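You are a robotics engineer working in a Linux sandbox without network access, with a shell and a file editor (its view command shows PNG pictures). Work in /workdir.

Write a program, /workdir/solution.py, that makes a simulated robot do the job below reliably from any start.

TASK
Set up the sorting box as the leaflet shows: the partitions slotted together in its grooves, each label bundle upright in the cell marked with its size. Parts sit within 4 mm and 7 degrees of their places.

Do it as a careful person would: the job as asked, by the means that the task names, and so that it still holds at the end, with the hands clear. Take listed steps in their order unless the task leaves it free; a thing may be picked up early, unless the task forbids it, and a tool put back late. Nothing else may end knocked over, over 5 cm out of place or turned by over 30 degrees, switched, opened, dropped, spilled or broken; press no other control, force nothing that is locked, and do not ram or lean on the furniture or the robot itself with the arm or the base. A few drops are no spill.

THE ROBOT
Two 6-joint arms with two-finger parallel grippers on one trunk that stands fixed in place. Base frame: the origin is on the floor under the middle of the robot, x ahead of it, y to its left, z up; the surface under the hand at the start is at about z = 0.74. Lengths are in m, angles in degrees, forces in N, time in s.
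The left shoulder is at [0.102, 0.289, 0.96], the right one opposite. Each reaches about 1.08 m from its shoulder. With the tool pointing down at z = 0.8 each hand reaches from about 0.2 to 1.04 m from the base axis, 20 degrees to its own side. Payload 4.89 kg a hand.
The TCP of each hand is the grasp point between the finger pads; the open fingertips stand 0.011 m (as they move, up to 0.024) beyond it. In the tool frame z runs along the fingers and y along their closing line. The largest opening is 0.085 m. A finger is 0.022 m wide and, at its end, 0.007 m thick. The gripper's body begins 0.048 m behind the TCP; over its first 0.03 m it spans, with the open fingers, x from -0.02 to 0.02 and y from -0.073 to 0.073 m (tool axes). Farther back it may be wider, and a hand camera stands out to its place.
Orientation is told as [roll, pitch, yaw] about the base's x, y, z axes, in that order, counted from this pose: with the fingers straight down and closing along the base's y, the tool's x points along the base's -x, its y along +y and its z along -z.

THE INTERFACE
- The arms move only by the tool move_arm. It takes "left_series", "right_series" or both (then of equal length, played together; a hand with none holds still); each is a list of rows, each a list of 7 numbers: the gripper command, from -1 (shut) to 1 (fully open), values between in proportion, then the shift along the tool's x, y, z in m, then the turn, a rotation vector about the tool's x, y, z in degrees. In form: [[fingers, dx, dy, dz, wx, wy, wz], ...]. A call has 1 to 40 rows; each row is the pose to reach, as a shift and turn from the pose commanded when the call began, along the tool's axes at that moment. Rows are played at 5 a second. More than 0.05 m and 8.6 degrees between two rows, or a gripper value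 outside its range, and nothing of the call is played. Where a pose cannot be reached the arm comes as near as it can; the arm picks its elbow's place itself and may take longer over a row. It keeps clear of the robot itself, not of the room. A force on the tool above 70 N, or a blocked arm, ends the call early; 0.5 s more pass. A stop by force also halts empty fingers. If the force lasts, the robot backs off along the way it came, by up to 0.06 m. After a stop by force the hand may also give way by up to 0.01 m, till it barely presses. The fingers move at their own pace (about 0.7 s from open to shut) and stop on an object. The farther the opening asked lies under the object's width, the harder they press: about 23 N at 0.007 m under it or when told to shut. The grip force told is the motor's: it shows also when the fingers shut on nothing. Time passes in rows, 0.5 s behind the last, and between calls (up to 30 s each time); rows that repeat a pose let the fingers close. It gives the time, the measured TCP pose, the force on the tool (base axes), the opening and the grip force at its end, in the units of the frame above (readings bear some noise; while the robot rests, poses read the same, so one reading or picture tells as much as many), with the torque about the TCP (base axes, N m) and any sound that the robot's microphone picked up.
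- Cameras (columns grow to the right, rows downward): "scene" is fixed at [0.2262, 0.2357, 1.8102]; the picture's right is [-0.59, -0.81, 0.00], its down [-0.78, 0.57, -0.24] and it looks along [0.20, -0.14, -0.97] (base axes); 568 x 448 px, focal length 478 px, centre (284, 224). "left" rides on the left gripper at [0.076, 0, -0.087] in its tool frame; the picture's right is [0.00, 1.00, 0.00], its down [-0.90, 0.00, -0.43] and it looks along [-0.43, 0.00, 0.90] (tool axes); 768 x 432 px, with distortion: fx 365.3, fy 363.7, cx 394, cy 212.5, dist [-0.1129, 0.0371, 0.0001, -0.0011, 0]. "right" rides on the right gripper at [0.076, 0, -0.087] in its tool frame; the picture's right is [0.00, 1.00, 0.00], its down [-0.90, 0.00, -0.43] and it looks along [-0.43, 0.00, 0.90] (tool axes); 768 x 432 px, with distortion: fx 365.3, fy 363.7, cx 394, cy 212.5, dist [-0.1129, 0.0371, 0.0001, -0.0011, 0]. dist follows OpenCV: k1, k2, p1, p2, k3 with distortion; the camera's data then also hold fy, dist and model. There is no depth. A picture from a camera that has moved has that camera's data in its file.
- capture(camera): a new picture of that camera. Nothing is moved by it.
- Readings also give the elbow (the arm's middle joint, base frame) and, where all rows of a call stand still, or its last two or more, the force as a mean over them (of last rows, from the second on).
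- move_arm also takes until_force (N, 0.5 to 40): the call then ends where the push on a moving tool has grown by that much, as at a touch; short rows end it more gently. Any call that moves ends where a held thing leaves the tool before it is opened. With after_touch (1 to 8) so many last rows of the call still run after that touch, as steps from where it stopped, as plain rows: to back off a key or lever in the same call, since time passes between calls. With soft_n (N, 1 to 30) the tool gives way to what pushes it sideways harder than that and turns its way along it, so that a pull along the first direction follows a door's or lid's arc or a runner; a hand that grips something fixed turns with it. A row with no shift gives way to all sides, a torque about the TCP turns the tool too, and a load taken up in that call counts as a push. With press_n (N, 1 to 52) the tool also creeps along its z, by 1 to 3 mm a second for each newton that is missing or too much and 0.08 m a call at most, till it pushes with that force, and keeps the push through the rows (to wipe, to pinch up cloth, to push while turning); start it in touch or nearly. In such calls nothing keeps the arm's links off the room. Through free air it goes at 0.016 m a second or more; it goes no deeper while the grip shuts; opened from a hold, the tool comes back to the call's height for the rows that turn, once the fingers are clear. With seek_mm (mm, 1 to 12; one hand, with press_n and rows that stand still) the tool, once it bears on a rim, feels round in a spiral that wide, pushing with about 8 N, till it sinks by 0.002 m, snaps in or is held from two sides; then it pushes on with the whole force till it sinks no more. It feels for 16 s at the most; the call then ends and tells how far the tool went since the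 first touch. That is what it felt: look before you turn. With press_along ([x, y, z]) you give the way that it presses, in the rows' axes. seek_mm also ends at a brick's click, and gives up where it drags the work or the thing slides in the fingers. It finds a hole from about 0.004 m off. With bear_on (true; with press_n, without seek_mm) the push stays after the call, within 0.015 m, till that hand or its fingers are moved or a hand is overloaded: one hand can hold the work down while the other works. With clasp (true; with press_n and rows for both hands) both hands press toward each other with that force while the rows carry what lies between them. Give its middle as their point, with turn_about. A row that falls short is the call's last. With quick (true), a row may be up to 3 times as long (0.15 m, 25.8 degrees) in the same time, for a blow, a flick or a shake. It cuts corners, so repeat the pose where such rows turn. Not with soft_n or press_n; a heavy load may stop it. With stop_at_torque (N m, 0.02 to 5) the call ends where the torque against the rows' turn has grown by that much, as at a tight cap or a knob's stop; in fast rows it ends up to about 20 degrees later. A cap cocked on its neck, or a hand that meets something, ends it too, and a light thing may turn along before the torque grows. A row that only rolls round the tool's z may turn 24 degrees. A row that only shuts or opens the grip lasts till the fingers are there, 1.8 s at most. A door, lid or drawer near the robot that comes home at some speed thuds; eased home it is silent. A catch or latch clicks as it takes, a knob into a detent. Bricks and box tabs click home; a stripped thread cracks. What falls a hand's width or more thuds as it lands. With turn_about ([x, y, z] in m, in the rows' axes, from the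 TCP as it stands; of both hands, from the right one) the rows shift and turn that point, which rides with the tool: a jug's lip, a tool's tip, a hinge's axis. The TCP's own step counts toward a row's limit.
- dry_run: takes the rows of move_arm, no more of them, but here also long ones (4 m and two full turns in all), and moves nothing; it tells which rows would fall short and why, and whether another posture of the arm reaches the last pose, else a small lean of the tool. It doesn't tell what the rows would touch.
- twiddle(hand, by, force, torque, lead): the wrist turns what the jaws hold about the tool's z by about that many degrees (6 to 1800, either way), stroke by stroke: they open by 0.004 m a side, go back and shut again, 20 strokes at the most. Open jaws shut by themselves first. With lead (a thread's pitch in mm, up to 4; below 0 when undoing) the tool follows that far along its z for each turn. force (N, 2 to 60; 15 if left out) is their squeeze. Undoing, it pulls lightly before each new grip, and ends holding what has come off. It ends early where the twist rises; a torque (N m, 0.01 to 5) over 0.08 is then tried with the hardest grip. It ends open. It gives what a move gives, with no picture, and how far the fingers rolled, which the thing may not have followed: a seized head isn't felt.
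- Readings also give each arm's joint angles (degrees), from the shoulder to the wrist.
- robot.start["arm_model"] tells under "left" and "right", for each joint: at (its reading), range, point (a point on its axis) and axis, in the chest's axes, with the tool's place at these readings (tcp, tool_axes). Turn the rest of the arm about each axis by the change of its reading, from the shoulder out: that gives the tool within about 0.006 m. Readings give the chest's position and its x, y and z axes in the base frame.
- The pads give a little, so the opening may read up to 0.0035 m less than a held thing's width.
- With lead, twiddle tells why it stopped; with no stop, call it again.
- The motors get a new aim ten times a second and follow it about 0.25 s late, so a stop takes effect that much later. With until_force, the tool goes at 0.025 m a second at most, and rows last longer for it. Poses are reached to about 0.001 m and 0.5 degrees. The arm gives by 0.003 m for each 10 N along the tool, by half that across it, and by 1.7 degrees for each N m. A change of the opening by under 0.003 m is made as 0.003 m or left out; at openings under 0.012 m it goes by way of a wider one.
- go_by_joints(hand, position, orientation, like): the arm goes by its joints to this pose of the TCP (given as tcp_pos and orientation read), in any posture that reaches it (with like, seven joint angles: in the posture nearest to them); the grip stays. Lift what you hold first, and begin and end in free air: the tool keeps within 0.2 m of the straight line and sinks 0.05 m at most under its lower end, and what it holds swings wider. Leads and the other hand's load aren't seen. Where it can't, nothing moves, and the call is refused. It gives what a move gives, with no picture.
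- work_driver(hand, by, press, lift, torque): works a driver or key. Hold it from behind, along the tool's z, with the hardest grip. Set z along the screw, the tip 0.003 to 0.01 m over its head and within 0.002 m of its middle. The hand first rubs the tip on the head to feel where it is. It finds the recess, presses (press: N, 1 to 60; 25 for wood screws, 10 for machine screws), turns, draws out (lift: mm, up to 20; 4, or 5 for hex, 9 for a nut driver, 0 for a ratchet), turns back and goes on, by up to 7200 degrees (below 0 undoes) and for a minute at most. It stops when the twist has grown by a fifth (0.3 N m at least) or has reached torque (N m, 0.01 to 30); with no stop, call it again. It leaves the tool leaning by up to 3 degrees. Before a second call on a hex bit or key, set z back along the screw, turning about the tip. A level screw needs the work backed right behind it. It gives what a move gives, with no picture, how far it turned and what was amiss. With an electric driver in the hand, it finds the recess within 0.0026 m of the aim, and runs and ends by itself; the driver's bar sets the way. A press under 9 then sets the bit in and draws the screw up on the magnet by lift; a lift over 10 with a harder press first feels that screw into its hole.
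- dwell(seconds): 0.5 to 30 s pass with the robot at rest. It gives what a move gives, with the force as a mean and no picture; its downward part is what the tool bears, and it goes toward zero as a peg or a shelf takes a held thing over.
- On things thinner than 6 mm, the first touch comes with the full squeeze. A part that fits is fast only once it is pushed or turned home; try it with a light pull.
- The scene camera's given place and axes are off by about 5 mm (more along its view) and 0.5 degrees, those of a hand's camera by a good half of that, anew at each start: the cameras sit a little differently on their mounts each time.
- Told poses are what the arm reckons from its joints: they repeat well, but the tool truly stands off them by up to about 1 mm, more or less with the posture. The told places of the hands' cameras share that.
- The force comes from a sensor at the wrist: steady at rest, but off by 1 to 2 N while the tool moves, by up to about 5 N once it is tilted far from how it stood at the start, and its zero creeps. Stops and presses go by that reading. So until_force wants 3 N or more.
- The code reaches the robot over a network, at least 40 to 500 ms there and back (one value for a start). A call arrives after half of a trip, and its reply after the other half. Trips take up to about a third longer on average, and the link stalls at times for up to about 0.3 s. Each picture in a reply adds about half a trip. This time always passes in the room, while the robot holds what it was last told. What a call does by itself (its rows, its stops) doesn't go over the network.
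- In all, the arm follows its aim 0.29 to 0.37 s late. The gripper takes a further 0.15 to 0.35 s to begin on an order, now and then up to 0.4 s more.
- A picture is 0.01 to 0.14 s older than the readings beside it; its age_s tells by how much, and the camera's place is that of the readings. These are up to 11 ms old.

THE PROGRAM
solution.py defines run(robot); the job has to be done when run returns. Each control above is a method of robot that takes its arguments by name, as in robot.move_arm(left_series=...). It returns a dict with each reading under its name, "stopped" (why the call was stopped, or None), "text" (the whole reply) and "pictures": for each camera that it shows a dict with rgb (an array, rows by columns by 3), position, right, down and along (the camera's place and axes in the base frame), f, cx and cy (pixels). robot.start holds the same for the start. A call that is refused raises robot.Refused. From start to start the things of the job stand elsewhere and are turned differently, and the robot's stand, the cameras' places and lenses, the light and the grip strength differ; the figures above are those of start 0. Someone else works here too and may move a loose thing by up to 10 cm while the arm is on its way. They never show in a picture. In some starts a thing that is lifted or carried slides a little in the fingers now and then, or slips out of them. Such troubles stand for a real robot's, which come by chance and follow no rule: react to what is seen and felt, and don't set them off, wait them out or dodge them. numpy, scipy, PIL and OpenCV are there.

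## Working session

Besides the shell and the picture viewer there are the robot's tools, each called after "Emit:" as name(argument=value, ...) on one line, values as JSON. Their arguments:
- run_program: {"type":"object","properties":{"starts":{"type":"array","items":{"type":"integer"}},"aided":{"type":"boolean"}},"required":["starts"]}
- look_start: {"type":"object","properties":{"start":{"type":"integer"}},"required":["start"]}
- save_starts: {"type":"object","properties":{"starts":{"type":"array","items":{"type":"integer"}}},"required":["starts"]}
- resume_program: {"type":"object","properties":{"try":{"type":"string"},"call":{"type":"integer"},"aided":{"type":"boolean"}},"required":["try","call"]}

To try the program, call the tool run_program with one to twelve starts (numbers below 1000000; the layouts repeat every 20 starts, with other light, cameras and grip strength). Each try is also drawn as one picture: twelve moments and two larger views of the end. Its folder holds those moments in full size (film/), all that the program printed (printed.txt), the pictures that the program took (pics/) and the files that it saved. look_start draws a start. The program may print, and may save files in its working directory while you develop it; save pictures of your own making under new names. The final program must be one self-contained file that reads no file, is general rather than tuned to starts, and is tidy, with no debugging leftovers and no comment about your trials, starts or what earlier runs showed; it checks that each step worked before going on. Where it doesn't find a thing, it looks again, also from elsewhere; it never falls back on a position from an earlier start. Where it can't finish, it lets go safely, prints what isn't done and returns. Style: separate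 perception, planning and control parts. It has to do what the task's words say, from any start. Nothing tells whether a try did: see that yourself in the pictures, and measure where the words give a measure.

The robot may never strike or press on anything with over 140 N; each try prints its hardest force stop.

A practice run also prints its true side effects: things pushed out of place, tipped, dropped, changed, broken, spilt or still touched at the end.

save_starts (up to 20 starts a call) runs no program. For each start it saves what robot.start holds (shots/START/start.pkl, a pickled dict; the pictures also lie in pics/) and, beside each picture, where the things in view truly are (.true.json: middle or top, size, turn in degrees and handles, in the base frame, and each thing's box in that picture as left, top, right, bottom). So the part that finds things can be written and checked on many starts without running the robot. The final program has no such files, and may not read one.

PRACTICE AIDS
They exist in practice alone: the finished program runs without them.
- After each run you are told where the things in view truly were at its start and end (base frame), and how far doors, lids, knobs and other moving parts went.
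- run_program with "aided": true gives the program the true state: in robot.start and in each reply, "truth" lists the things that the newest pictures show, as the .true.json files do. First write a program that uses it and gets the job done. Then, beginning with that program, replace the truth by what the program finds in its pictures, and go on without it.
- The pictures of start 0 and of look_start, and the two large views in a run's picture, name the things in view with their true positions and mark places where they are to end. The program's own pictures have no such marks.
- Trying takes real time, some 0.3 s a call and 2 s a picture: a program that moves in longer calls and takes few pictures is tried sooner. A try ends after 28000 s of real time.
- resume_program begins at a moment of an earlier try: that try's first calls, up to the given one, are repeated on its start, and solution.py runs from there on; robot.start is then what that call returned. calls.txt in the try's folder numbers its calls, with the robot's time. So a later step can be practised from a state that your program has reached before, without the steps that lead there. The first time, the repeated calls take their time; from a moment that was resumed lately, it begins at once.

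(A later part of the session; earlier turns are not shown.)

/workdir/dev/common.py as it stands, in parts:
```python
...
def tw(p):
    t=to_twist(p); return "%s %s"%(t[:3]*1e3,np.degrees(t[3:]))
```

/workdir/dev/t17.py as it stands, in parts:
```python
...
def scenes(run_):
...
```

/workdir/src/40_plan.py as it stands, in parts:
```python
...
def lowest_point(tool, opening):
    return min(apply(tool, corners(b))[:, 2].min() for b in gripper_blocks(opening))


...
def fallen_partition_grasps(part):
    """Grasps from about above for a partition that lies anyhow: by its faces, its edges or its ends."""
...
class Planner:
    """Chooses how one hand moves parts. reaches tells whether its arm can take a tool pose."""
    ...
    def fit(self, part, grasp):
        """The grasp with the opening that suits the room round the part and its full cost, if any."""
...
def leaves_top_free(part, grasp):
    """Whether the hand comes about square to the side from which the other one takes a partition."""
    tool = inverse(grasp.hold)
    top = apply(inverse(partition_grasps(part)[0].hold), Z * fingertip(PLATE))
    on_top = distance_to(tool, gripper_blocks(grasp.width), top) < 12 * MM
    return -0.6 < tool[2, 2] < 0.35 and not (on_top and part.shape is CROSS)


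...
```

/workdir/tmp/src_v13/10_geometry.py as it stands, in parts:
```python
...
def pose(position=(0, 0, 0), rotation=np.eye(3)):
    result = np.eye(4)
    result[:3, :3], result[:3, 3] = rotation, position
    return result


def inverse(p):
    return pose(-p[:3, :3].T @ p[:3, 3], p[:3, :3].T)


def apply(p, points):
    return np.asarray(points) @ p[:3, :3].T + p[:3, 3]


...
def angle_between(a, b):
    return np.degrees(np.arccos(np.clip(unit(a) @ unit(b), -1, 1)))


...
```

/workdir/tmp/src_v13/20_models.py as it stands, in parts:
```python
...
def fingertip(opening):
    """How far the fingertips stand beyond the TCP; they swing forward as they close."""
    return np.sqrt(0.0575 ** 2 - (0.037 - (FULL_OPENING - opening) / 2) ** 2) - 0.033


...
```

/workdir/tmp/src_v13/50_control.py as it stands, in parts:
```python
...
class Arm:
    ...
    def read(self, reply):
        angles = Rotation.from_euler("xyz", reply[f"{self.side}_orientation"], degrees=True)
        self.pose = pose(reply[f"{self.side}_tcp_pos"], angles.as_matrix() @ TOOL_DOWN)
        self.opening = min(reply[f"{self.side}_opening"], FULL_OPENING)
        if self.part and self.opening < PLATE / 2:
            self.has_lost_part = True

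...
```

```bash
cd /workdir; cat src/55_lookout.py; sed -n 1,185p src/20_models.py
```

```text
# ======================================================================================
# Looking
# ======================================================================================

class GiveUp(Exception):
    """The job cannot be finished."""


class Lookout:
    """Brings the hands' cameras to where they see what the scene needs to know."""

    def __init__(self, robot, scene, arm, helper):
        self.robot, self.scene, self.arm, self.helper = robot, scene, arm, helper

    def travel_height(self, arm):
        """The height of the TCP at which the hand and its load pass over everything."""
        reach = np.linalg.norm(apply(arm.grasp.hold, arm.part.shape.corners), axis=1).max() if arm.part else 0
        return self.scene.level + max(TRAVEL_HEIGHT, TALLEST + 0.01 + reach)

    def park(self, arm):
        """Takes an arm out of the other one's way."""
        for go in (functools.partial(arm.travel, height=self.travel_height(arm)), arm.unwind):
            if gap(arm.aim, PARKING[arm.side])[0] > 0.03:
                go(PARKING[arm.side])

    def send(self, arm, tool):
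        """Has an arm travel over all things to a pose that it has to reach."""
        arm.travel(tool, self.travel_height(arm))
        if gap(arm.pose, tool)[0] > 0.01 or gap(arm.pose, tool)[1] > 3:
            raise Mishap(f"the {arm.side} arm does not get where it should")

    def bring_helper(self):
        """Points the right hand's camera at the box."""
        self.helper.travel(eye_pose(self.scene.box.pose[:3, 3] + (0.19, -0.27, 0.21), 125, -35))

    def view(self, arm, hiding=()):
        picture = self.robot.capture(camera=arm.side)["pictures"][arm.side]
        return View(picture, arm.camera, [self.arm.solid, self.helper.solid, *hiding])

    def view_from(self, tool):
        """A picture of the left hand's camera from this tool pose."""
        arm = self.arm
        arm.grip = arm.grip if arm.part else FULL_OPENING
        arm.travel(tool, self.travel_height(arm))
        return self.view(arm, [arm.load.solid] if arm.part else [])

    def views_round(self, tool, count):
        """Pictures with the hand rolled to one wrist angle after another; the last is from this pose."""
        rolls = np.copysign(1, wrist_angle(tool)) * np.array([0, 80, 160, -65])
        return [self.view_from(tool @ pose(rotation=turn(Z, roll))) for roll in rolls[count - 1::-1]]

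    def pose_over(self, place, yaw):
        """A tool pose over a place, or towards the box from it as far as the arm's reach demands."""
        centre = raised(self.scene.box.pose, TRAVEL_HEIGHT)[:3, 3]
        offset = np.minimum(place - centre, MAT_REACH * X + Y) * (1, 1, 0)
        for share in (1, 0.7, 0.4):
            tools = [pose(centre + share * offset, tool_rotation(yaw + k)) for k in (0, 180)]
            tool = min(tools, key=lambda t: abs(wrist_angle(t)))
            if self.arm.reaches(tool):
                break
        return tool

    # ---- the whole work place

    def find_box(self):
        """Looks for the box from high up, at one place after another."""
        self.park(self.helper)
        for x, y in ((0.47, 0), (0.42, 0.2), (0.42, -0.15), (0.55, 0.05)):
            view = self.view_from(eye_pose(np.array([x, y, 1.25]), 0, 25))
            if self.scene.seek_box([view], square((x + 0.025, y), (0.275, 0.35))):
                return
        raise GiveUp("the box is not to be found")

    def get_ready(self):
        """Calibrates both cameras on the box and finds the things. Tells if that worked."""
        self.find_box()
        views = [self.view_from(tool) for tool in survey_poses(self.scene.box.pose[:3, 3])]
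        if not self.scene.calibrate(views):
            return False
        self.scene.take_stock(views[:5] + views[-1:])
        own = self.view_from(self.pose_over(self.scene.box.middle, -90))
        self.bring_helper()
        return self.scene.track_box([own]) and self.scene.calibrate([self.view(self.helper)])

    def survey(self):
        """Looks over the whole work place and finds all things anew."""
        scene = self.scene
        self.park(self.helper)
        if scene.box.pose is None:
            self.find_box()
        poses = survey_poses(scene.box.pose[:3, 3])
        views = [self.view_from(tool) for tool in poses[:5] + poses[-1:]]
        if not (scene.track_box(views) or scene.seek_box(views, scene.work_area)):
            self.find_box()
            raise Mishap("the box is far from where it was")
        scene.take_stock(views)

    def search_for(self, part):
        """Surveys, and then looks closely at one place after another. Tells if the part was found."""
        part.pose = None
        self.survey()
        if self.look_at(part):
            return True
        part.pose = None
        for x, y in itertools.product((0, -0.12, 0.12, -0.24), (0, 0.14, -0.14, -0.26, 0.26)):
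            place = self.scene.box.middle + (x, y, 0)
            views = self.views_round(self.pose_over(place, 0), 3)
            if self.scene.seek_fallen(views, part, square(place, 0.08)):
                return True
        print(f"The {part.name} is not to be found.")
        return False

    # ---- single things

    def views_of(self, part, count):
        """Close pictures of the place where a part is thought to be."""
        self.park(self.helper)
        axes = part.pose[:3, :3].T
        yaw = heading(axes[0] if abs(axes[0, 2]) < 0.7 else axes[1])
        return self.views_round(self.pose_over(part.middle, yaw), count)

    def look_round(self, part):
        """Looks for a part all round its place. Tells if it was found."""
        views = self.views_of(part, 4)
        self.scene.track_box(views)
        return self.scene.seek_fallen(views, part, square(part.middle, 0.1))

    def look_at(self, part):
        """Looks closely at a part, and round its place if it is not there. Tells if it was found."""
        return part.pose is not None and (self.scene.track(self.views_of(part, 2), part, PERFECT)
                                          or self.look_round(part))

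    def view_box(self):
        """Pictures of both cameras, with the helper at its post, that show the box where it was."""
        views = [self.view(self.arm), self.view(self.helper)]
        if not self.scene.track_box(views, [self.arm.load] if self.arm.part else []):
            raise Mishap("the box is not where it was")
        return views

    def measure_load(self):
        """Finds with both cameras where the box is and how the left hand holds its part."""
        arm, load = self.arm, self.arm.load
        if not self.scene.track_held(self.view_box(), load, arm.grasp.hold[1, :3]):
            raise Mishap(f"the {load.name} does not sit in the fingers as it did")
        arm.grasp = arm.grasp._replace(hold=inverse(arm.pose) @ load.pose)

    def measure_offer(self, taking):
        """Finds how the right hand holds a partition, from the side of the left hand's grasp."""
        helper, load = self.helper, self.helper.load
        views = self.views_round(backed(load.pose @ inverse(taking.hold), 0.1), 2)
        if not self.scene.track_offered(views, load, backed(helper.pose, -fingertip(helper.opening))):
            raise Mishap(f"the {load.name} does not sit in the right hand as it should")
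        helper.grasp = helper.grasp._replace(hold=inverse(helper.pose) @ load.pose)

    def inspect(self):
        """Looks from all sides whether the seated parts are still there. Tells if all are seated."""
        scene = self.scene
        self.park(self.helper)
        views = self.views_round(self.pose_over(scene.box.middle, 0), 4)
        seated = list(filter(scene.is_seated, reversed(scene.parts)))
        if not (scene.track_box(views) and all(scene.track(views, part) for part in seated)):
            self.survey()
        return all(map(scene.is_seated, scene.parts))


# ======================================================================================
# Models of the things (given in millimetres)
# ======================================================================================

SIZES = {"S": "yellow", "M": "green", "L": "blue", "XL": "red", "XXL": "orange", "XXXL": "white"}
CELLS = dict(zip(SIZES, [(x, y) for y in (18, -18) for x in (-48, 0, 48)]))
# Ranges of hue (degrees), saturation and brightness under white light.
COLOUR_RANGES = {
    "yellow": ((41, 53), (0.48, 1), (30, 999)), "green": ((124, 142), (0.34, 1), (22, 999)),
    "blue": ((207, 227), (0.42, 1), (25, 999)), "red": ((-7, 12), (0.42, 1), (25, 999)),
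    "orange": ((22, 32), (0.64, 1), (35, 999)), "white": ((-999, 999), (0, 0.15), (80, 999)),
    "black": ((-999, 999), (0, 0.16), (0, 62)), "wood": ((19, 38), (0.27, 0.62), (45, 999)),
    "pale wood": ((35, 46), (0.17, 0.48), (55, 999)), "dark wood": ((13, 24), (0.24, 0.7), (22, 135)),
    "mat": ((151, 169), (0.2, 0.42), (20, 999)), "table": ((-999, 999), (0, 0.17), (68, 999))}
COLOURS = list(COLOUR_RANGES)
# Width and strokes of the printed letters, for a height of 1.
LETTERS = {
    "S": (0.97, [[(0.77, 0.75), (0.67, 0.89), (0.48, 0.93), (0.28, 0.89), (0.19, 0.74), (0.29, 0.6),
                  (0.68, 0.45), (0.81, 0.29), (0.71, 0.12), (0.48, 0.07), (0.25, 0.11), (0.14, 0.26)]]),
    "M": (1.21, [[(0.19, 0.05), (0.2, 0.92), (0.3, 0.92), (0.6, 0.08), (0.91, 0.92), (1.01, 0.92),
                  (1.02, 0.05)]]),
    "L": (0.89, [[(0.2, 0.95), (0.2, 0.08), (0.78, 0.08)]]),
    "X": (0.97, [[(0.14, 0.05), (0.8, 0.95)], [(0.17, 0.95), (0.83, 0.05)]])}
FLOOR, RIM = 12 * MM, 46 * MM
CROSS_GROOVES = (-24 * MM, 24 * MM)
BUNDLE_HALF = np.array([21, 15, 24]) * MM
PLATE, PLATE_HEIGHT = 3 * MM, 34 * MM
UPSIDE_DOWN = pose(Z * PLATE_HEIGHT, turn(X, 180))    # a partition, within the same outline
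TABLE_HEIGHT, BOARD_THICKNESS, RAIL_HEIGHT = 0.74, 9 * MM, 8 * MM


class Shape:
    """What a thing is made of: solid blocks, visible edges and coloured patches.

    rests are the rotations in which it can lie on a level surface; with only one, it never tips.
    aliases are poses, in its own axes, with much the same outline; its marks tell them apart.
    """

    def __init__(self, blocks, lines, patches, rests, aliases=(), marks=()):
        self.blocks, self.lines, self.patches, self.rests = blocks, lines, patches, rests
        self.aliases, self.marks = aliases, marks
        self.play = spread(5, (10, 10, 8)) if len(rests) > 1 else spread((5, 5, 0.5), (0.1, 0.1, 8))
        self.corners = np.vstack([corners(b) for b in blocks])
        self.feet = self.corners[self.corners[:, 2] < 1 * MM]
        self.middle = (self.corners.min(0) + self.corners.max(0)) / 2
        self.skin = skin(blocks, 5 * MM)
        points, tangents = [], []
        for a, b in np.array(lines, float) * MM:
            count = max(1, int(np.linalg.norm(b - a) / (2.5 * MM)) - 1)
            points += [a + (b - a) * (k + 1) / (count + 1) for k in range(count)]
            tangents += [unit(b - a)] * count
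        self.edge_points, self.edge_tangents = np.array(points), np.array(tangents)
        self.spots = np.vstack([spots for spots, _, _ in patches])
        self.spot_normals = np.vstack([[normal] * len(spots) for spots, normal, _ in patches])
        self.spot_colours = np.hstack([[COLOURS.index(colour)] * len(spots)
                                       for spots, _, colour in patches])
        self.main_colours = np.flatnonzero(np.bincount(self.spot_colours) > len(self.spots) / 4)


def patch(xs, ys, zs, normal, colour):
    return np.array(list(itertools.product(xs, ys, zs)), float) * MM, normal, colour


def mark(points, normal, ink):
    """Points on a face, its normal, and how far each point stands out from the rest."""
    return points, normal, unit((ink - ink.mean()).ravel())


def lettering(text, height, middle, right, up):
    """Text printed on a face, as a mark."""
    starts = np.cumsum([0] + [LETTERS[letter][0] for letter in text])
    scale = min(height, 25 / starts[-1])
    strokes = [(np.add(stroke, (start - starts[-1] / 2, -0.5)) * scale + (14, 8)) * 8
               for letter, start in zip(text, starts) for stroke in LETTERS[letter][1]]
    canvas = cv2.polylines(np.zeros((129, 225), np.float32), [np.int32(s + 0.5) for s in strokes], False, 1,
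                           int(1.6 * scale))
    ink = cv2.GaussianBlur(canvas, (0, 0), 5)[::4, 8:-8:4]
    rows, columns = np.indices(ink.shape).reshape(2, -1, 1) / 2
    return mark((middle + (columns - 13) * right + (rows - 8) * up) * MM, np.cross(right, up), ink)


def slot_marks():
    """The slots of the long partition, as they show on its top and on its faces."""
    sides = [([0], [34], Z), ([1.5], [28, 30, 32], Y), ([-1.5], [28, 30, 32], -Y)]
    bands = [(x, *patch(x / MM + np.arange(-9, 9.1, 0.5), *side, None)[:2])
             for x in CROSS_GROOVES for side in sides]
    return [mark(points, normal, np.clip(3 - np.abs(points[:, 0] - x) / MM, 0, 1))
            for x, points, normal in bands]


def loop(points):
    return list(zip(points, points[1:] + points[:1]))


def rectangle(x, y, half_x, half_y, z):
    return loop([(x + a * half_x, y + b * half_y, z) for a, b in ((1, 1), (-1, 1), (-1, -1), (1, -1))])


def box_shape():
    """Origin in the middle of the underside, x along the rows from S to L."""
    blocks = [block((-79.5, 79.5), (-43.5, 43.5), (0, 12))]
    lines = rectangle(0, 0, 79.5, 43.5, 46) + rectangle(0, 0, 79.5, 43.5, 0)
    patches = []
    for s in (-1, 1):
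        blocks += [block((-79.5, 79.5), (s * 34.5, s * 43.5), (0, 46)),
                   block((s * 70.5, s * 79.5), (-43.5, 43.5), (0, 46))]
        lines += [((s * 79.5, y, 0), (s * 79.5, y, 46)) for y in (-43.5, 43.5)]
        lines += [((x - 20, s * 34.5, 46), (x + 20, s * 34.5, 46)) for x in (-48, 0, 48)]
        lines += [((s * 70.5, y - 14, 46), (s * 70.5, y + 14, 46)) for y in (-18, 18)]
        patches += [patch(np.linspace(-76, 76, 14), [s * 40], [46], Z, "wood"),
                    patch([s * 76], np.linspace(-28, 28, 6), [46], Z, "wood")]
    for size, (x, y) in CELLS.items():
        lines += rectangle(x, y, 19, 13, 12.3)
        patches += [patch([x - 15, x - 5, x + 5, x + 15], [y - 10, y + 10], [12.3], Z, SIZES[size])]
    return Shape(blocks, lines, patches, [turn(Z, 0)])


def bundle_shape(size, colour):
    """Origin in the middle, z towards the lettered top, x across the coloured band."""
    lines, patches = [], []
    for x in (-21, -15.1, 15.1, 21):
        y, z = (14.7, 23.7) if abs(x) == 21 else (15, 24)
        lines += loop([(x, y, z), (x, -y, z), (x, -y, -z), (x, y, -z)])
    for a, b in itertools.product((-1, 1), repeat=2):
        lines += [((-15, a * 15, b * 24), (15, a * 15, b * 24))]
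    for s in (-1, 1):
        patches += [patch([-12, 0, 12], [-12, 12], [s * 24], s * Z, colour),
                    patch([-13, 13], [-7, 7], [s * 24], s * Z, colour),
                    patch([-18, 18], [-12, -4, 4, 12], [s * 24], s * Z, "black"),
                    patch([-12, 0, 12], [s * 15], [-21.5, -9, 9, 22], s * Y, colour),
                    patch([-18, 18], [s * 15], [-21, -10, 0, 10, 21], s * Y, "black"),
                    patch([s * 21], [-12, 0, 12], [-21, -7, 7, 21], s * X, "black")]
    rests = [turn(X, 0), turn(X, 90), turn(Y, 90)]
    aliases = [pose(rotation=turn(axis, 180)) for axis in (Z, X, Y)]
    marks = [lettering(size, 13, Z * 24, X, Y)]
    marks += [lettering(size, 10.7, s * Y * 15 + Z * 15, -s * X, Z) for s in (-1, 1)]
    return Shape([block((-21, 21), (-15, 15), (-24, 24))], lines, patches, rests, aliases, marks)


def partition_shape(half_outline, blocks, colour, patches, *details):
    """Origin in the middle of the lower edge, x along it, z up; the outline is mirrored in x."""
    outline = half_outline + [(-x, z) for x, z in reversed(half_outline)]
    lines, sides = [], []
    for s in (-1, 1):
        lines += [line for line in loop([(x, s * 1.5, z) for x, z in outline])
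                  if np.linalg.norm(np.subtract(*line)) > 6]
        sides += [patch(xs, [s * 1.5], zs, s * Y, colour) for xs, zs in patches]
    tops = [patch(xs, [0], [max(zs) + 2], Z, colour) for xs, zs in patches]
    return Shape(blocks, lines, sides + tops, [turn(X, 0), turn(X, 90), turn(X, -90)], *details)


def holder_shape(half):
    """The two rails between which a partition stands at first."""
    blocks = [block((-half, half), (s * 2, s * 9), (0, 8)) for s in (-1, 1)]
    lines = rectangle(0, 0, half, 9, 8) + rectangle(0, 0, half, 9, 0)
    tops = patch(np.linspace(3 - half, half - 3, 8), [-5.5, 5.5], [8], Z, "wood")
    return Shape(blocks, lines, [tops], [turn(Z, 0)])


def racked_shape(plate, holder):
    """A partition together with its holder."""
    showing = [(spots[spots[:, 2] > RAIL_HEIGHT], *rest) for spots, *rest in plate.patches]
    return Shape(plate.blocks + holder.blocks, plate.lines + holder.lines, showing + holder.patches,
                 holder.rests)


BOX = box_shape()
BUNDLES = {size: bundle_shape(size, colour) for size, colour in SIZES.items()}
LONG = partition_shape(
    [(20, 34), (22, 32), (22, 17), (26, 17), (26, 32), (28, 34), (70.5, 34), (73, 31.5), (73, 2),
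     (71, 0)],
    [block((-73, 73), (-1.5, 1.5), (0, 34))], "pale wood",
    [([-70, -58, -45, -32, -16, -5, 5, 16, 32, 45, 58, 70], [3, 13, 23, 32])],
    [pose(X * x * MM) @ flip for x in range(-8, 9, 2) for flip in (np.eye(4), UPSIDE_DOWN)], slot_marks())
CROSS = partition_shape(
    [(11, 43), (14, 34), (34.5, 34), (37, 31.5), (37, 2), (35, 0), (4, 0), (2, 2), (2, 17)],
    [block((-37, 37), (-1.5, 1.5), (0, 34)), block((-12.5, 12.5), (-1.5, 1.5), (34, 43))],
    "dark wood", [([-34, -26, -18, 18, 26, 34], [3, 13, 23, 32]), ([-8, 8], [13, 27, 41])])
HOLDERS = {LONG: holder_shape(60), CROSS: holder_shape(30.5)}
RACKED = {plate: racked_shape(plate, holder) for plate, holder in HOLDERS.items()}

FULL_OPENING = 85 * MM
CAMERA_IN_TOOL = np.array([76, 0, -87]) * MM
```

```bash
cd /workdir; cat dev/t17.py; grep -c . runs/028_start325/log.txt; grep -h "MISHAP" runs/0{19,2[0-8]}_start*/log.txt | sed -E 's/^ *[0-9.]+ //; s/(long|first cross|second cross|cross) partition/PART/; s/bundle [A-Z]+/BUNDLE/' | sort | uniq -c | sort -rn
```

```text
# planner on the recorded states of fallen partitions: t17.py i n runs...
__name__='x'
exec(open('/workdir/dev/common.py').read())
def scenes(run_):
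    V,ns,cams=load_run(run_); last=None
    for st in pickle.load(open(run_+'/states.pkl','rb')):
        sc=Scene(); sc.box.pose=st['box']
        for p,q in zip(sc.parts,st['parts']): p.pose=q
        sc.holders=[Thing('holder',HOLDERS[LONG if l else CROSS],p) for l,p in st['holders']]
        part=[p for p in sc.parts if p.name==st['part']][0]
        key=(part.name,part.middle)
        if last and last[0]==key[0] and np.linalg.norm(last[1]-key[1])<0.004: continue
        last=key
        def load(st=st,sc=sc):
            for n,p,h,g in st['overview']:
                v=V[n]; v.pose=p; v.hands=h; v.camera.gains=g; sc.overview.append(v)
        yield st['t'],sc,part,load
def desc(part,m):
    if not m: return None
    g=m.grasp; tool=part.pose@inverse(g.hold); tip=apply(inverse(g.hold),Z*fingertip(g.width))
    return 'w%d/%d c%.1f tip%s lean%d%s'%(round(g.width*1e3),round(g.opening*1e3),g.cost,np.round(tip*1e3).astype(int).tolist(),angle_between(tool[:3,2],-Z),' rest' if m.rest is not None else '')
if 'NOMAIN' not in os.environ:
  k=0
  for run_ in sys.argv[3:]:
    for t,sc,part,load in scenes(run_):
        if part.is_bundle or any(gap(h.pose,part.pose)[0]<0.005 for h in sc.holders): continue
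        k+=1
        if k%int(sys.argv[2])!=int(sys.argv[1]): continue
        load(); t0=time.time(); P={s:Planner(sc,s,lambda t:True,collections.defaultdict(list)) for s in ('left','right')}
        l=P['left'].move(part); r=P['right'].move(part)
        a=(not r or r.grasp.cost>6) and not l and (P['left'].move_aside(part) or P['right'].move_aside(part))
        print(run_[5:8]+run_[14:],'%.0f'%t,part.name[:5],np.round((part.middle-sc.box.pose[:3,3])*1e3).astype(int).tolist(),'up',np.round(part.pose[2,:3],1).tolist(),'L',desc(part,l),'R',desc(part,r),'A',desc(part,a),'%.0fs'%(time.time()-t0),flush=True)
1043
    141 MISHAP the BUNDLE has slipped out of the fingers
     53 MISHAP the right PART has slipped out of the fingers
     52 MISHAP the left PART has slipped out of the fingers
     48 MISHAP the PART has slipped out of the fingers
     31 MISHAP the box is not where it was
     22 MISHAP the fingers have missed the BUNDLE
     14 MISHAP there is no room to take the left PART
     14 MISHAP there is no room to put the PART down
     10 MISHAP the left PART does not go in
      9 MISHAP the BUNDLE does not go in
      6 MISHAP the right PART does not go in
      6 MISHAP the fingers have missed the PART
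      4 MISHAP there is no room to put the right PART down
      4 MISHAP the left arm was stopped on its way
      3 MISHAP the left hand has missed the PART
      2 MISHAP the right arm was stopped on its way
      2 MISHAP the fingers have missed the right PART
      2 MISHAP the PART does not go in
      1 MISHAP the fingers have missed the left PART
      1 MISHAP the PART does not sit in the right hand as it should
```

```bash
cd /workdir; cat > dev/t38.py <<'EOF'
# candidate grasps at a recorded state: t38.py run t
import os; os.environ['NOMAIN']='1'
exec(open('/workdir/dev/t17.py').read())
run_,T=sys.argv[1],float(sys.argv[2])
for t,sc,part,load in scenes(run_):
    if abs(t-T)>15: continue
    load(); print(t,tw(part.pose),'level',sc.level*1e3,'low',apply(part.pose,part.shape.corners)[:,2].min()*1e3)
    for h in sc.holders: print('holder',tw(inverse(h.pose)@part.pose))
    for side in ('right','left'):
        P=Planner(sc,side,lambda t:True,collections.defaultdict(list))
        fits=[f for f in (P.fit(part,g) for g in fallen_partition_grasps(part)) if f]
        print(side,len(fits))
        for g in sorted(fits,key=lambda f:f.cost)[:14]:
            tool=part.pose@inverse(g.hold); tip=apply(inverse(g.hold),Z*fingertip(g.width))
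            print('  w%d/%d c%.1f tip%s lean%d closing slope %.0f low %.1f sink %d free %s'%(g.width*1e3+.5,g.opening*1e3+.5,g.cost,np.round(tip*1e3,1).tolist(),angle_between(tool[:3,2],-Z),90-angle_between(tool[:3,1],Z),(lowest_point(tool,g.width)-sc.level)*1e3,g.sink*1e3,leaves_top_free(part,g)))
EOF
OMP_NUM_THREADS=1 python dev/t38.py runs/028_start325 165
```

```text
165.3 [554.14 270.02 762.69] [ 82.98 -83.21 -59.06] level 749.3405487100473 low 749.9557663899252
holder [ 0.1   1.88 12.72] [  -0.28 -146.75 -104.04]
holder [  -0.04 -148.37   12.68] [  0.27 146.77 104.2 ]
holder [  0.41 -73.28  12.47] [  -0.03 -146.58 -104.26]
right 14
  w34/54 c5.9 tip[-62.1, -0.3, 17.0] lean19 closing slope -19 low -0.5 sink 4 free True
  w34/54 c8.7 tip[-62.1, -0.3, 17.0] lean19 closing slope 19 low -0.5 sink 4 free True
  w34/54 c9.1 tip[62.1, -0.3, 17.0] lean19 closing slope -19 low -0.2 sink 4 free True
  w34/54 c9.3 tip[-64.7, -0.3, 17.4] lean36 closing slope -0 low 0.8 sink 4 free True
  w34/48 c10.2 tip[-55.2, -0.3, 17.0] lean19 closing slope -19 low -0.5 sink 4 free True
  w34/54 c11.4 tip[62.1, -0.3, 17.0] lean19 closing slope 19 low -0.2 sink 4 free True
  w34/48 c12.2 tip[55.2, -0.3, 17.0] lean19 closing slope -19 low -0.2 sink 4 free True
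  w34/54 c12.5 tip[68.4, 2.8, 17.0] lean26 closing slope -19 low -0.5 sink 4 free True
  w34/54 c12.7 tip[-64.7, -0.3, 17.4] lean36 closing slope 0 low 0.8 sink 4 free True
  w34/48 c12.9 tip[-55.2, -0.3, 17.0] lean19 closing slope 19 low -0.5 sink 4 free True
  w34/48 c13.1 tip[33.8, 2.9, 17.0] lean26 closing slope -19 low -0.5 sink 4 free True
  w34/48 c14.5 tip[55.2, -0.3, 17.0] lean19 closing slope 19 low -0.2 sink 4 free True
  w34/48 c15.1 tip[33.8, 2.9, 17.0] lean26 closing slope 19 low -0.5 sink 4 free True
  w34/54 c15.5 tip[68.4, 2.8, 17.0] lean26 closing slope 19 low -0.5 sink 4 free True
left 14
  w34/54 c6.2 tip[-62.1, -0.3, 17.0] lean19 closing slope -19 low -0.5 sink 4 free True
  w34/54 c6.5 tip[-62.1, -0.3, 17.0] lean19 closing slope 19 low -0.5 sink 4 free True
  w34/54 c9.3 tip[62.1, -0.3, 17.0] lean19 closing slope 19 low -0.2 sink 4 free True
  w34/54 c9.3 tip[-64.7, -0.3, 17.4] lean36 closing slope -0 low 0.8 sink 4 free True
  w34/54 c9.7 tip[62.1, -0.3, 17.0] lean19 closing slope -19 low -0.2 sink 4 free True
  w34/48 c10.5 tip[-55.2, -0.3, 17.0] lean19 closing slope -19 low -0.5 sink 4 free True
  w34/54 c10.6 tip[-64.7, -0.3, 17.4] lean36 closing slope 0 low 0.8 sink 4 free True
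  w34/48 c10.7 tip[-55.2, -0.3, 17.0] lean19 closing slope 19 low -0.5 sink 4 free True
  w34/48 c12.4 tip[55.2, -0.3, 17.0] lean19 closing slope 19 low -0.2 sink 4 free True
  w34/48 c12.8 tip[55.2, -0.3, 17.0] lean19 closing slope -19 low -0.2 sink 4 free True
  w34/54 c13.0 tip[68.4, 2.8, 17.0] lean26 closing slope 19 low -0.5 sink 4 free True
  w34/54 c13.0 tip[68.4, 2.8, 17.0] lean26 closing slope -19 low -0.5 sink 4 free True
  w34/48 c13.2 tip[33.8, 2.9, 17.0] lean26 closing slope 19 low -0.5 sink 4 free True
  w34/48 c14.0 tip[33.8, 2.9, 17.0] lean26 closing slope -19 low -0.5 sink 4 free True
```

```bash
cd /workdir; export OMP_NUM_THREADS=1; R=$(ls -d runs/02[1-8]_start* | while read d; do [ -f $d/states.pkl ] && echo $d; done); (timeout 560 python dev/t17.py 0 2 $R > tmp/old0.txt 2>&1 & timeout 560 python dev/t17.py 1 2 $R > tmp/old1.txt 2>&1; wait); cat tmp/old0.txt tmp/old1.txt | sort | wc -l; cat tmp/old0.txt tmp/old1.txt | sort | cut -c1-170 | head -30
```

```text
105
02182 212 left  [-23, 50, 48] up [0.0, 1.0, -0.0] L None R w74/85 c1.3 tip[0, -5, 16] lean0 A None 6s
02182 372 right [1, -24, 53] up [-0.4, -0.0, 0.9] L w3/23 c0.0 tip[0, 0, 35] lean23 R None A None 1s
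02183 250 right [-36, 184, 11] up [0.0, 1.0, -0.1] L None R w74/85 c4.6 tip[0, -2, 33] lean0 A None 4s
02187 168 long  [-13, 0, 35] up [-0.2, -1.0, 0.0] L None R w34/54 c3.8 tip[-62, 3, 17] lean1 A None 12s
02187 475 left  [-80, 151, 12] up [-0.0, 1.0, -0.0] L None R w34/54 c1.0 tip[33, -10, 17] lean0 A None 5s
02188 133 long  [0, 0, 34] up [-0.0, 0.0, 1.0] L w3/23 c0.1 tip[0, 0, 20] lean2 R None A None 1s
02188 329 right [4, -44, 48] up [0.0, 1.0, -0.0] L None R w74/85 c3.7 tip[0, 0, 22] lean0 A None 7s
02193 138 long  [48, 96, 17] up [-0.0, 0.0, 1.0] L w3/17 c2.8 tip[0, 0, 20] lean0 R None A None 1s
02193 261 left  [-31, 130, 2] up [-0.0, -1.0, -0.0] L None R w34/54 c4.4 tip[26, 0, 17] lean0 A None 1s
02193 458 right [-1, -24, 54] up [-0.1, -0.0, 1.0] L w3/23 c0.0 tip[0, 0, 35] lean6 R None A None 0s
02193 564 right [-13, -49, 48] up [0.0, 1.0, 0.0] L None R w34/54 c3.3 tip[-31, -3, 17] lean36 A None 4s
02195 186 left  [-77, 71, 24] up [-0.5, -0.8, -0.3] L None R w74/85 c4.2 tip[0, 1, 4] lean31 A None 5s
022100 148 long  [58, 123, 18] up [-0.0, 0.0, 1.0] L w3/23 c3.8 tip[0, 0, 20] lean0 R None A None 1s
022101 289 right [-65, 118, 9] up [0.2, -1.0, 0.0] L None R w34/54 c2.0 tip[32, 5, 17] lean0 A None 4s
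022102 192 left  [8, 24, 41] up [-0.7, 0.7, -0.1] L None R w34/54 c1.1 tip[-27, -5, 17] lean5 A None 4s
022103 279 right [0, -25, 53] up [0.4, 0.0, 0.9] L w3/23 c0.0 tip[0, 0, 35] lean23 R None A None 1s
022104 227 left  [-3, 31, 63] up [0.1, 0.3, 0.9] L w3/23 c0.0 tip[0, 0, 35] lean20 R None A None 4s
022104 386 left  [-101, -129, 21] up [-0.0, 0.0, 1.0] L w3/23 c0.0 tip[0, 0, 35] lean0 R None A None 0s
022104 575 left  [-82, -149, 21] up [-0.0, 0.0, 1.0] L w3/23 c0.0 tip[0, 0, 35] lean0 R None A None 1s
022105 306 right [-39, -48, 48] up [-0.0, -1.0, 0.0] L None R w34/54 c1.0 tip[33, 10, 17] lean0 A None 5s
022106 142 long  [-7, 13, 33] up [-0.3, 1.0, -0.0] L None R w34/54 c4.3 tip[-69, -2, 17] lean0 A None 13s
022106 230 long  [-65, -36, 37] up [0.5, -0.9, 0.0] L None R w34/54 c0.0 tip[-3, 5, 17] lean0 A None 4s
022106 391 left  [-3, 42, 51] up [0.4, -0.9, 0.1] L None R w34/54 c0.9 tip[23, 6, 17] lean4 A None 7s
022107 258 left  [0, 24, 53] up [0.4, -0.0, 0.9] L w3/23 c0.0 tip[0, 0, 35] lean23 R None A None 1s
022108 325 right [0, -24, 53] up [-0.4, 0.0, 0.9] L w3/23 c0.0 tip[0, 0, 35] lean24 R w3/23 c2.5 tip[-30, 0, 23] lean36 A None 1s
022109 197 left  [-28, 126, 7] up [-0.0, -1.0, 0.2] L None R None A w34/40 c14.2 tip[26, -2, 17] lean22 rest 7s
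022109 270 left  [-27, 133, 8] up [-0.0, -1.0, 0.3] L None R w74/85 c1.7 tip[0, 5, 32] lean0 A None 3s
022109 437 right [18, 29, 60] up [0.9, -0.4, -0.1] L None R w34/54 c1.7 tip[27, 5, 17] lean18 A None 2s
023100 159 long  [60, 127, 16] up [-0.0, -0.0, 1.0] L w3/23 c2.9 tip[0, 0, 20] lean0 R None A None 1s
023100 310 left  [0, 24, 53] up [0.4, -0.0, 0.9] L w3/23 c0.0 tip[0, 0, 35] lean23 R None A None 1s
```

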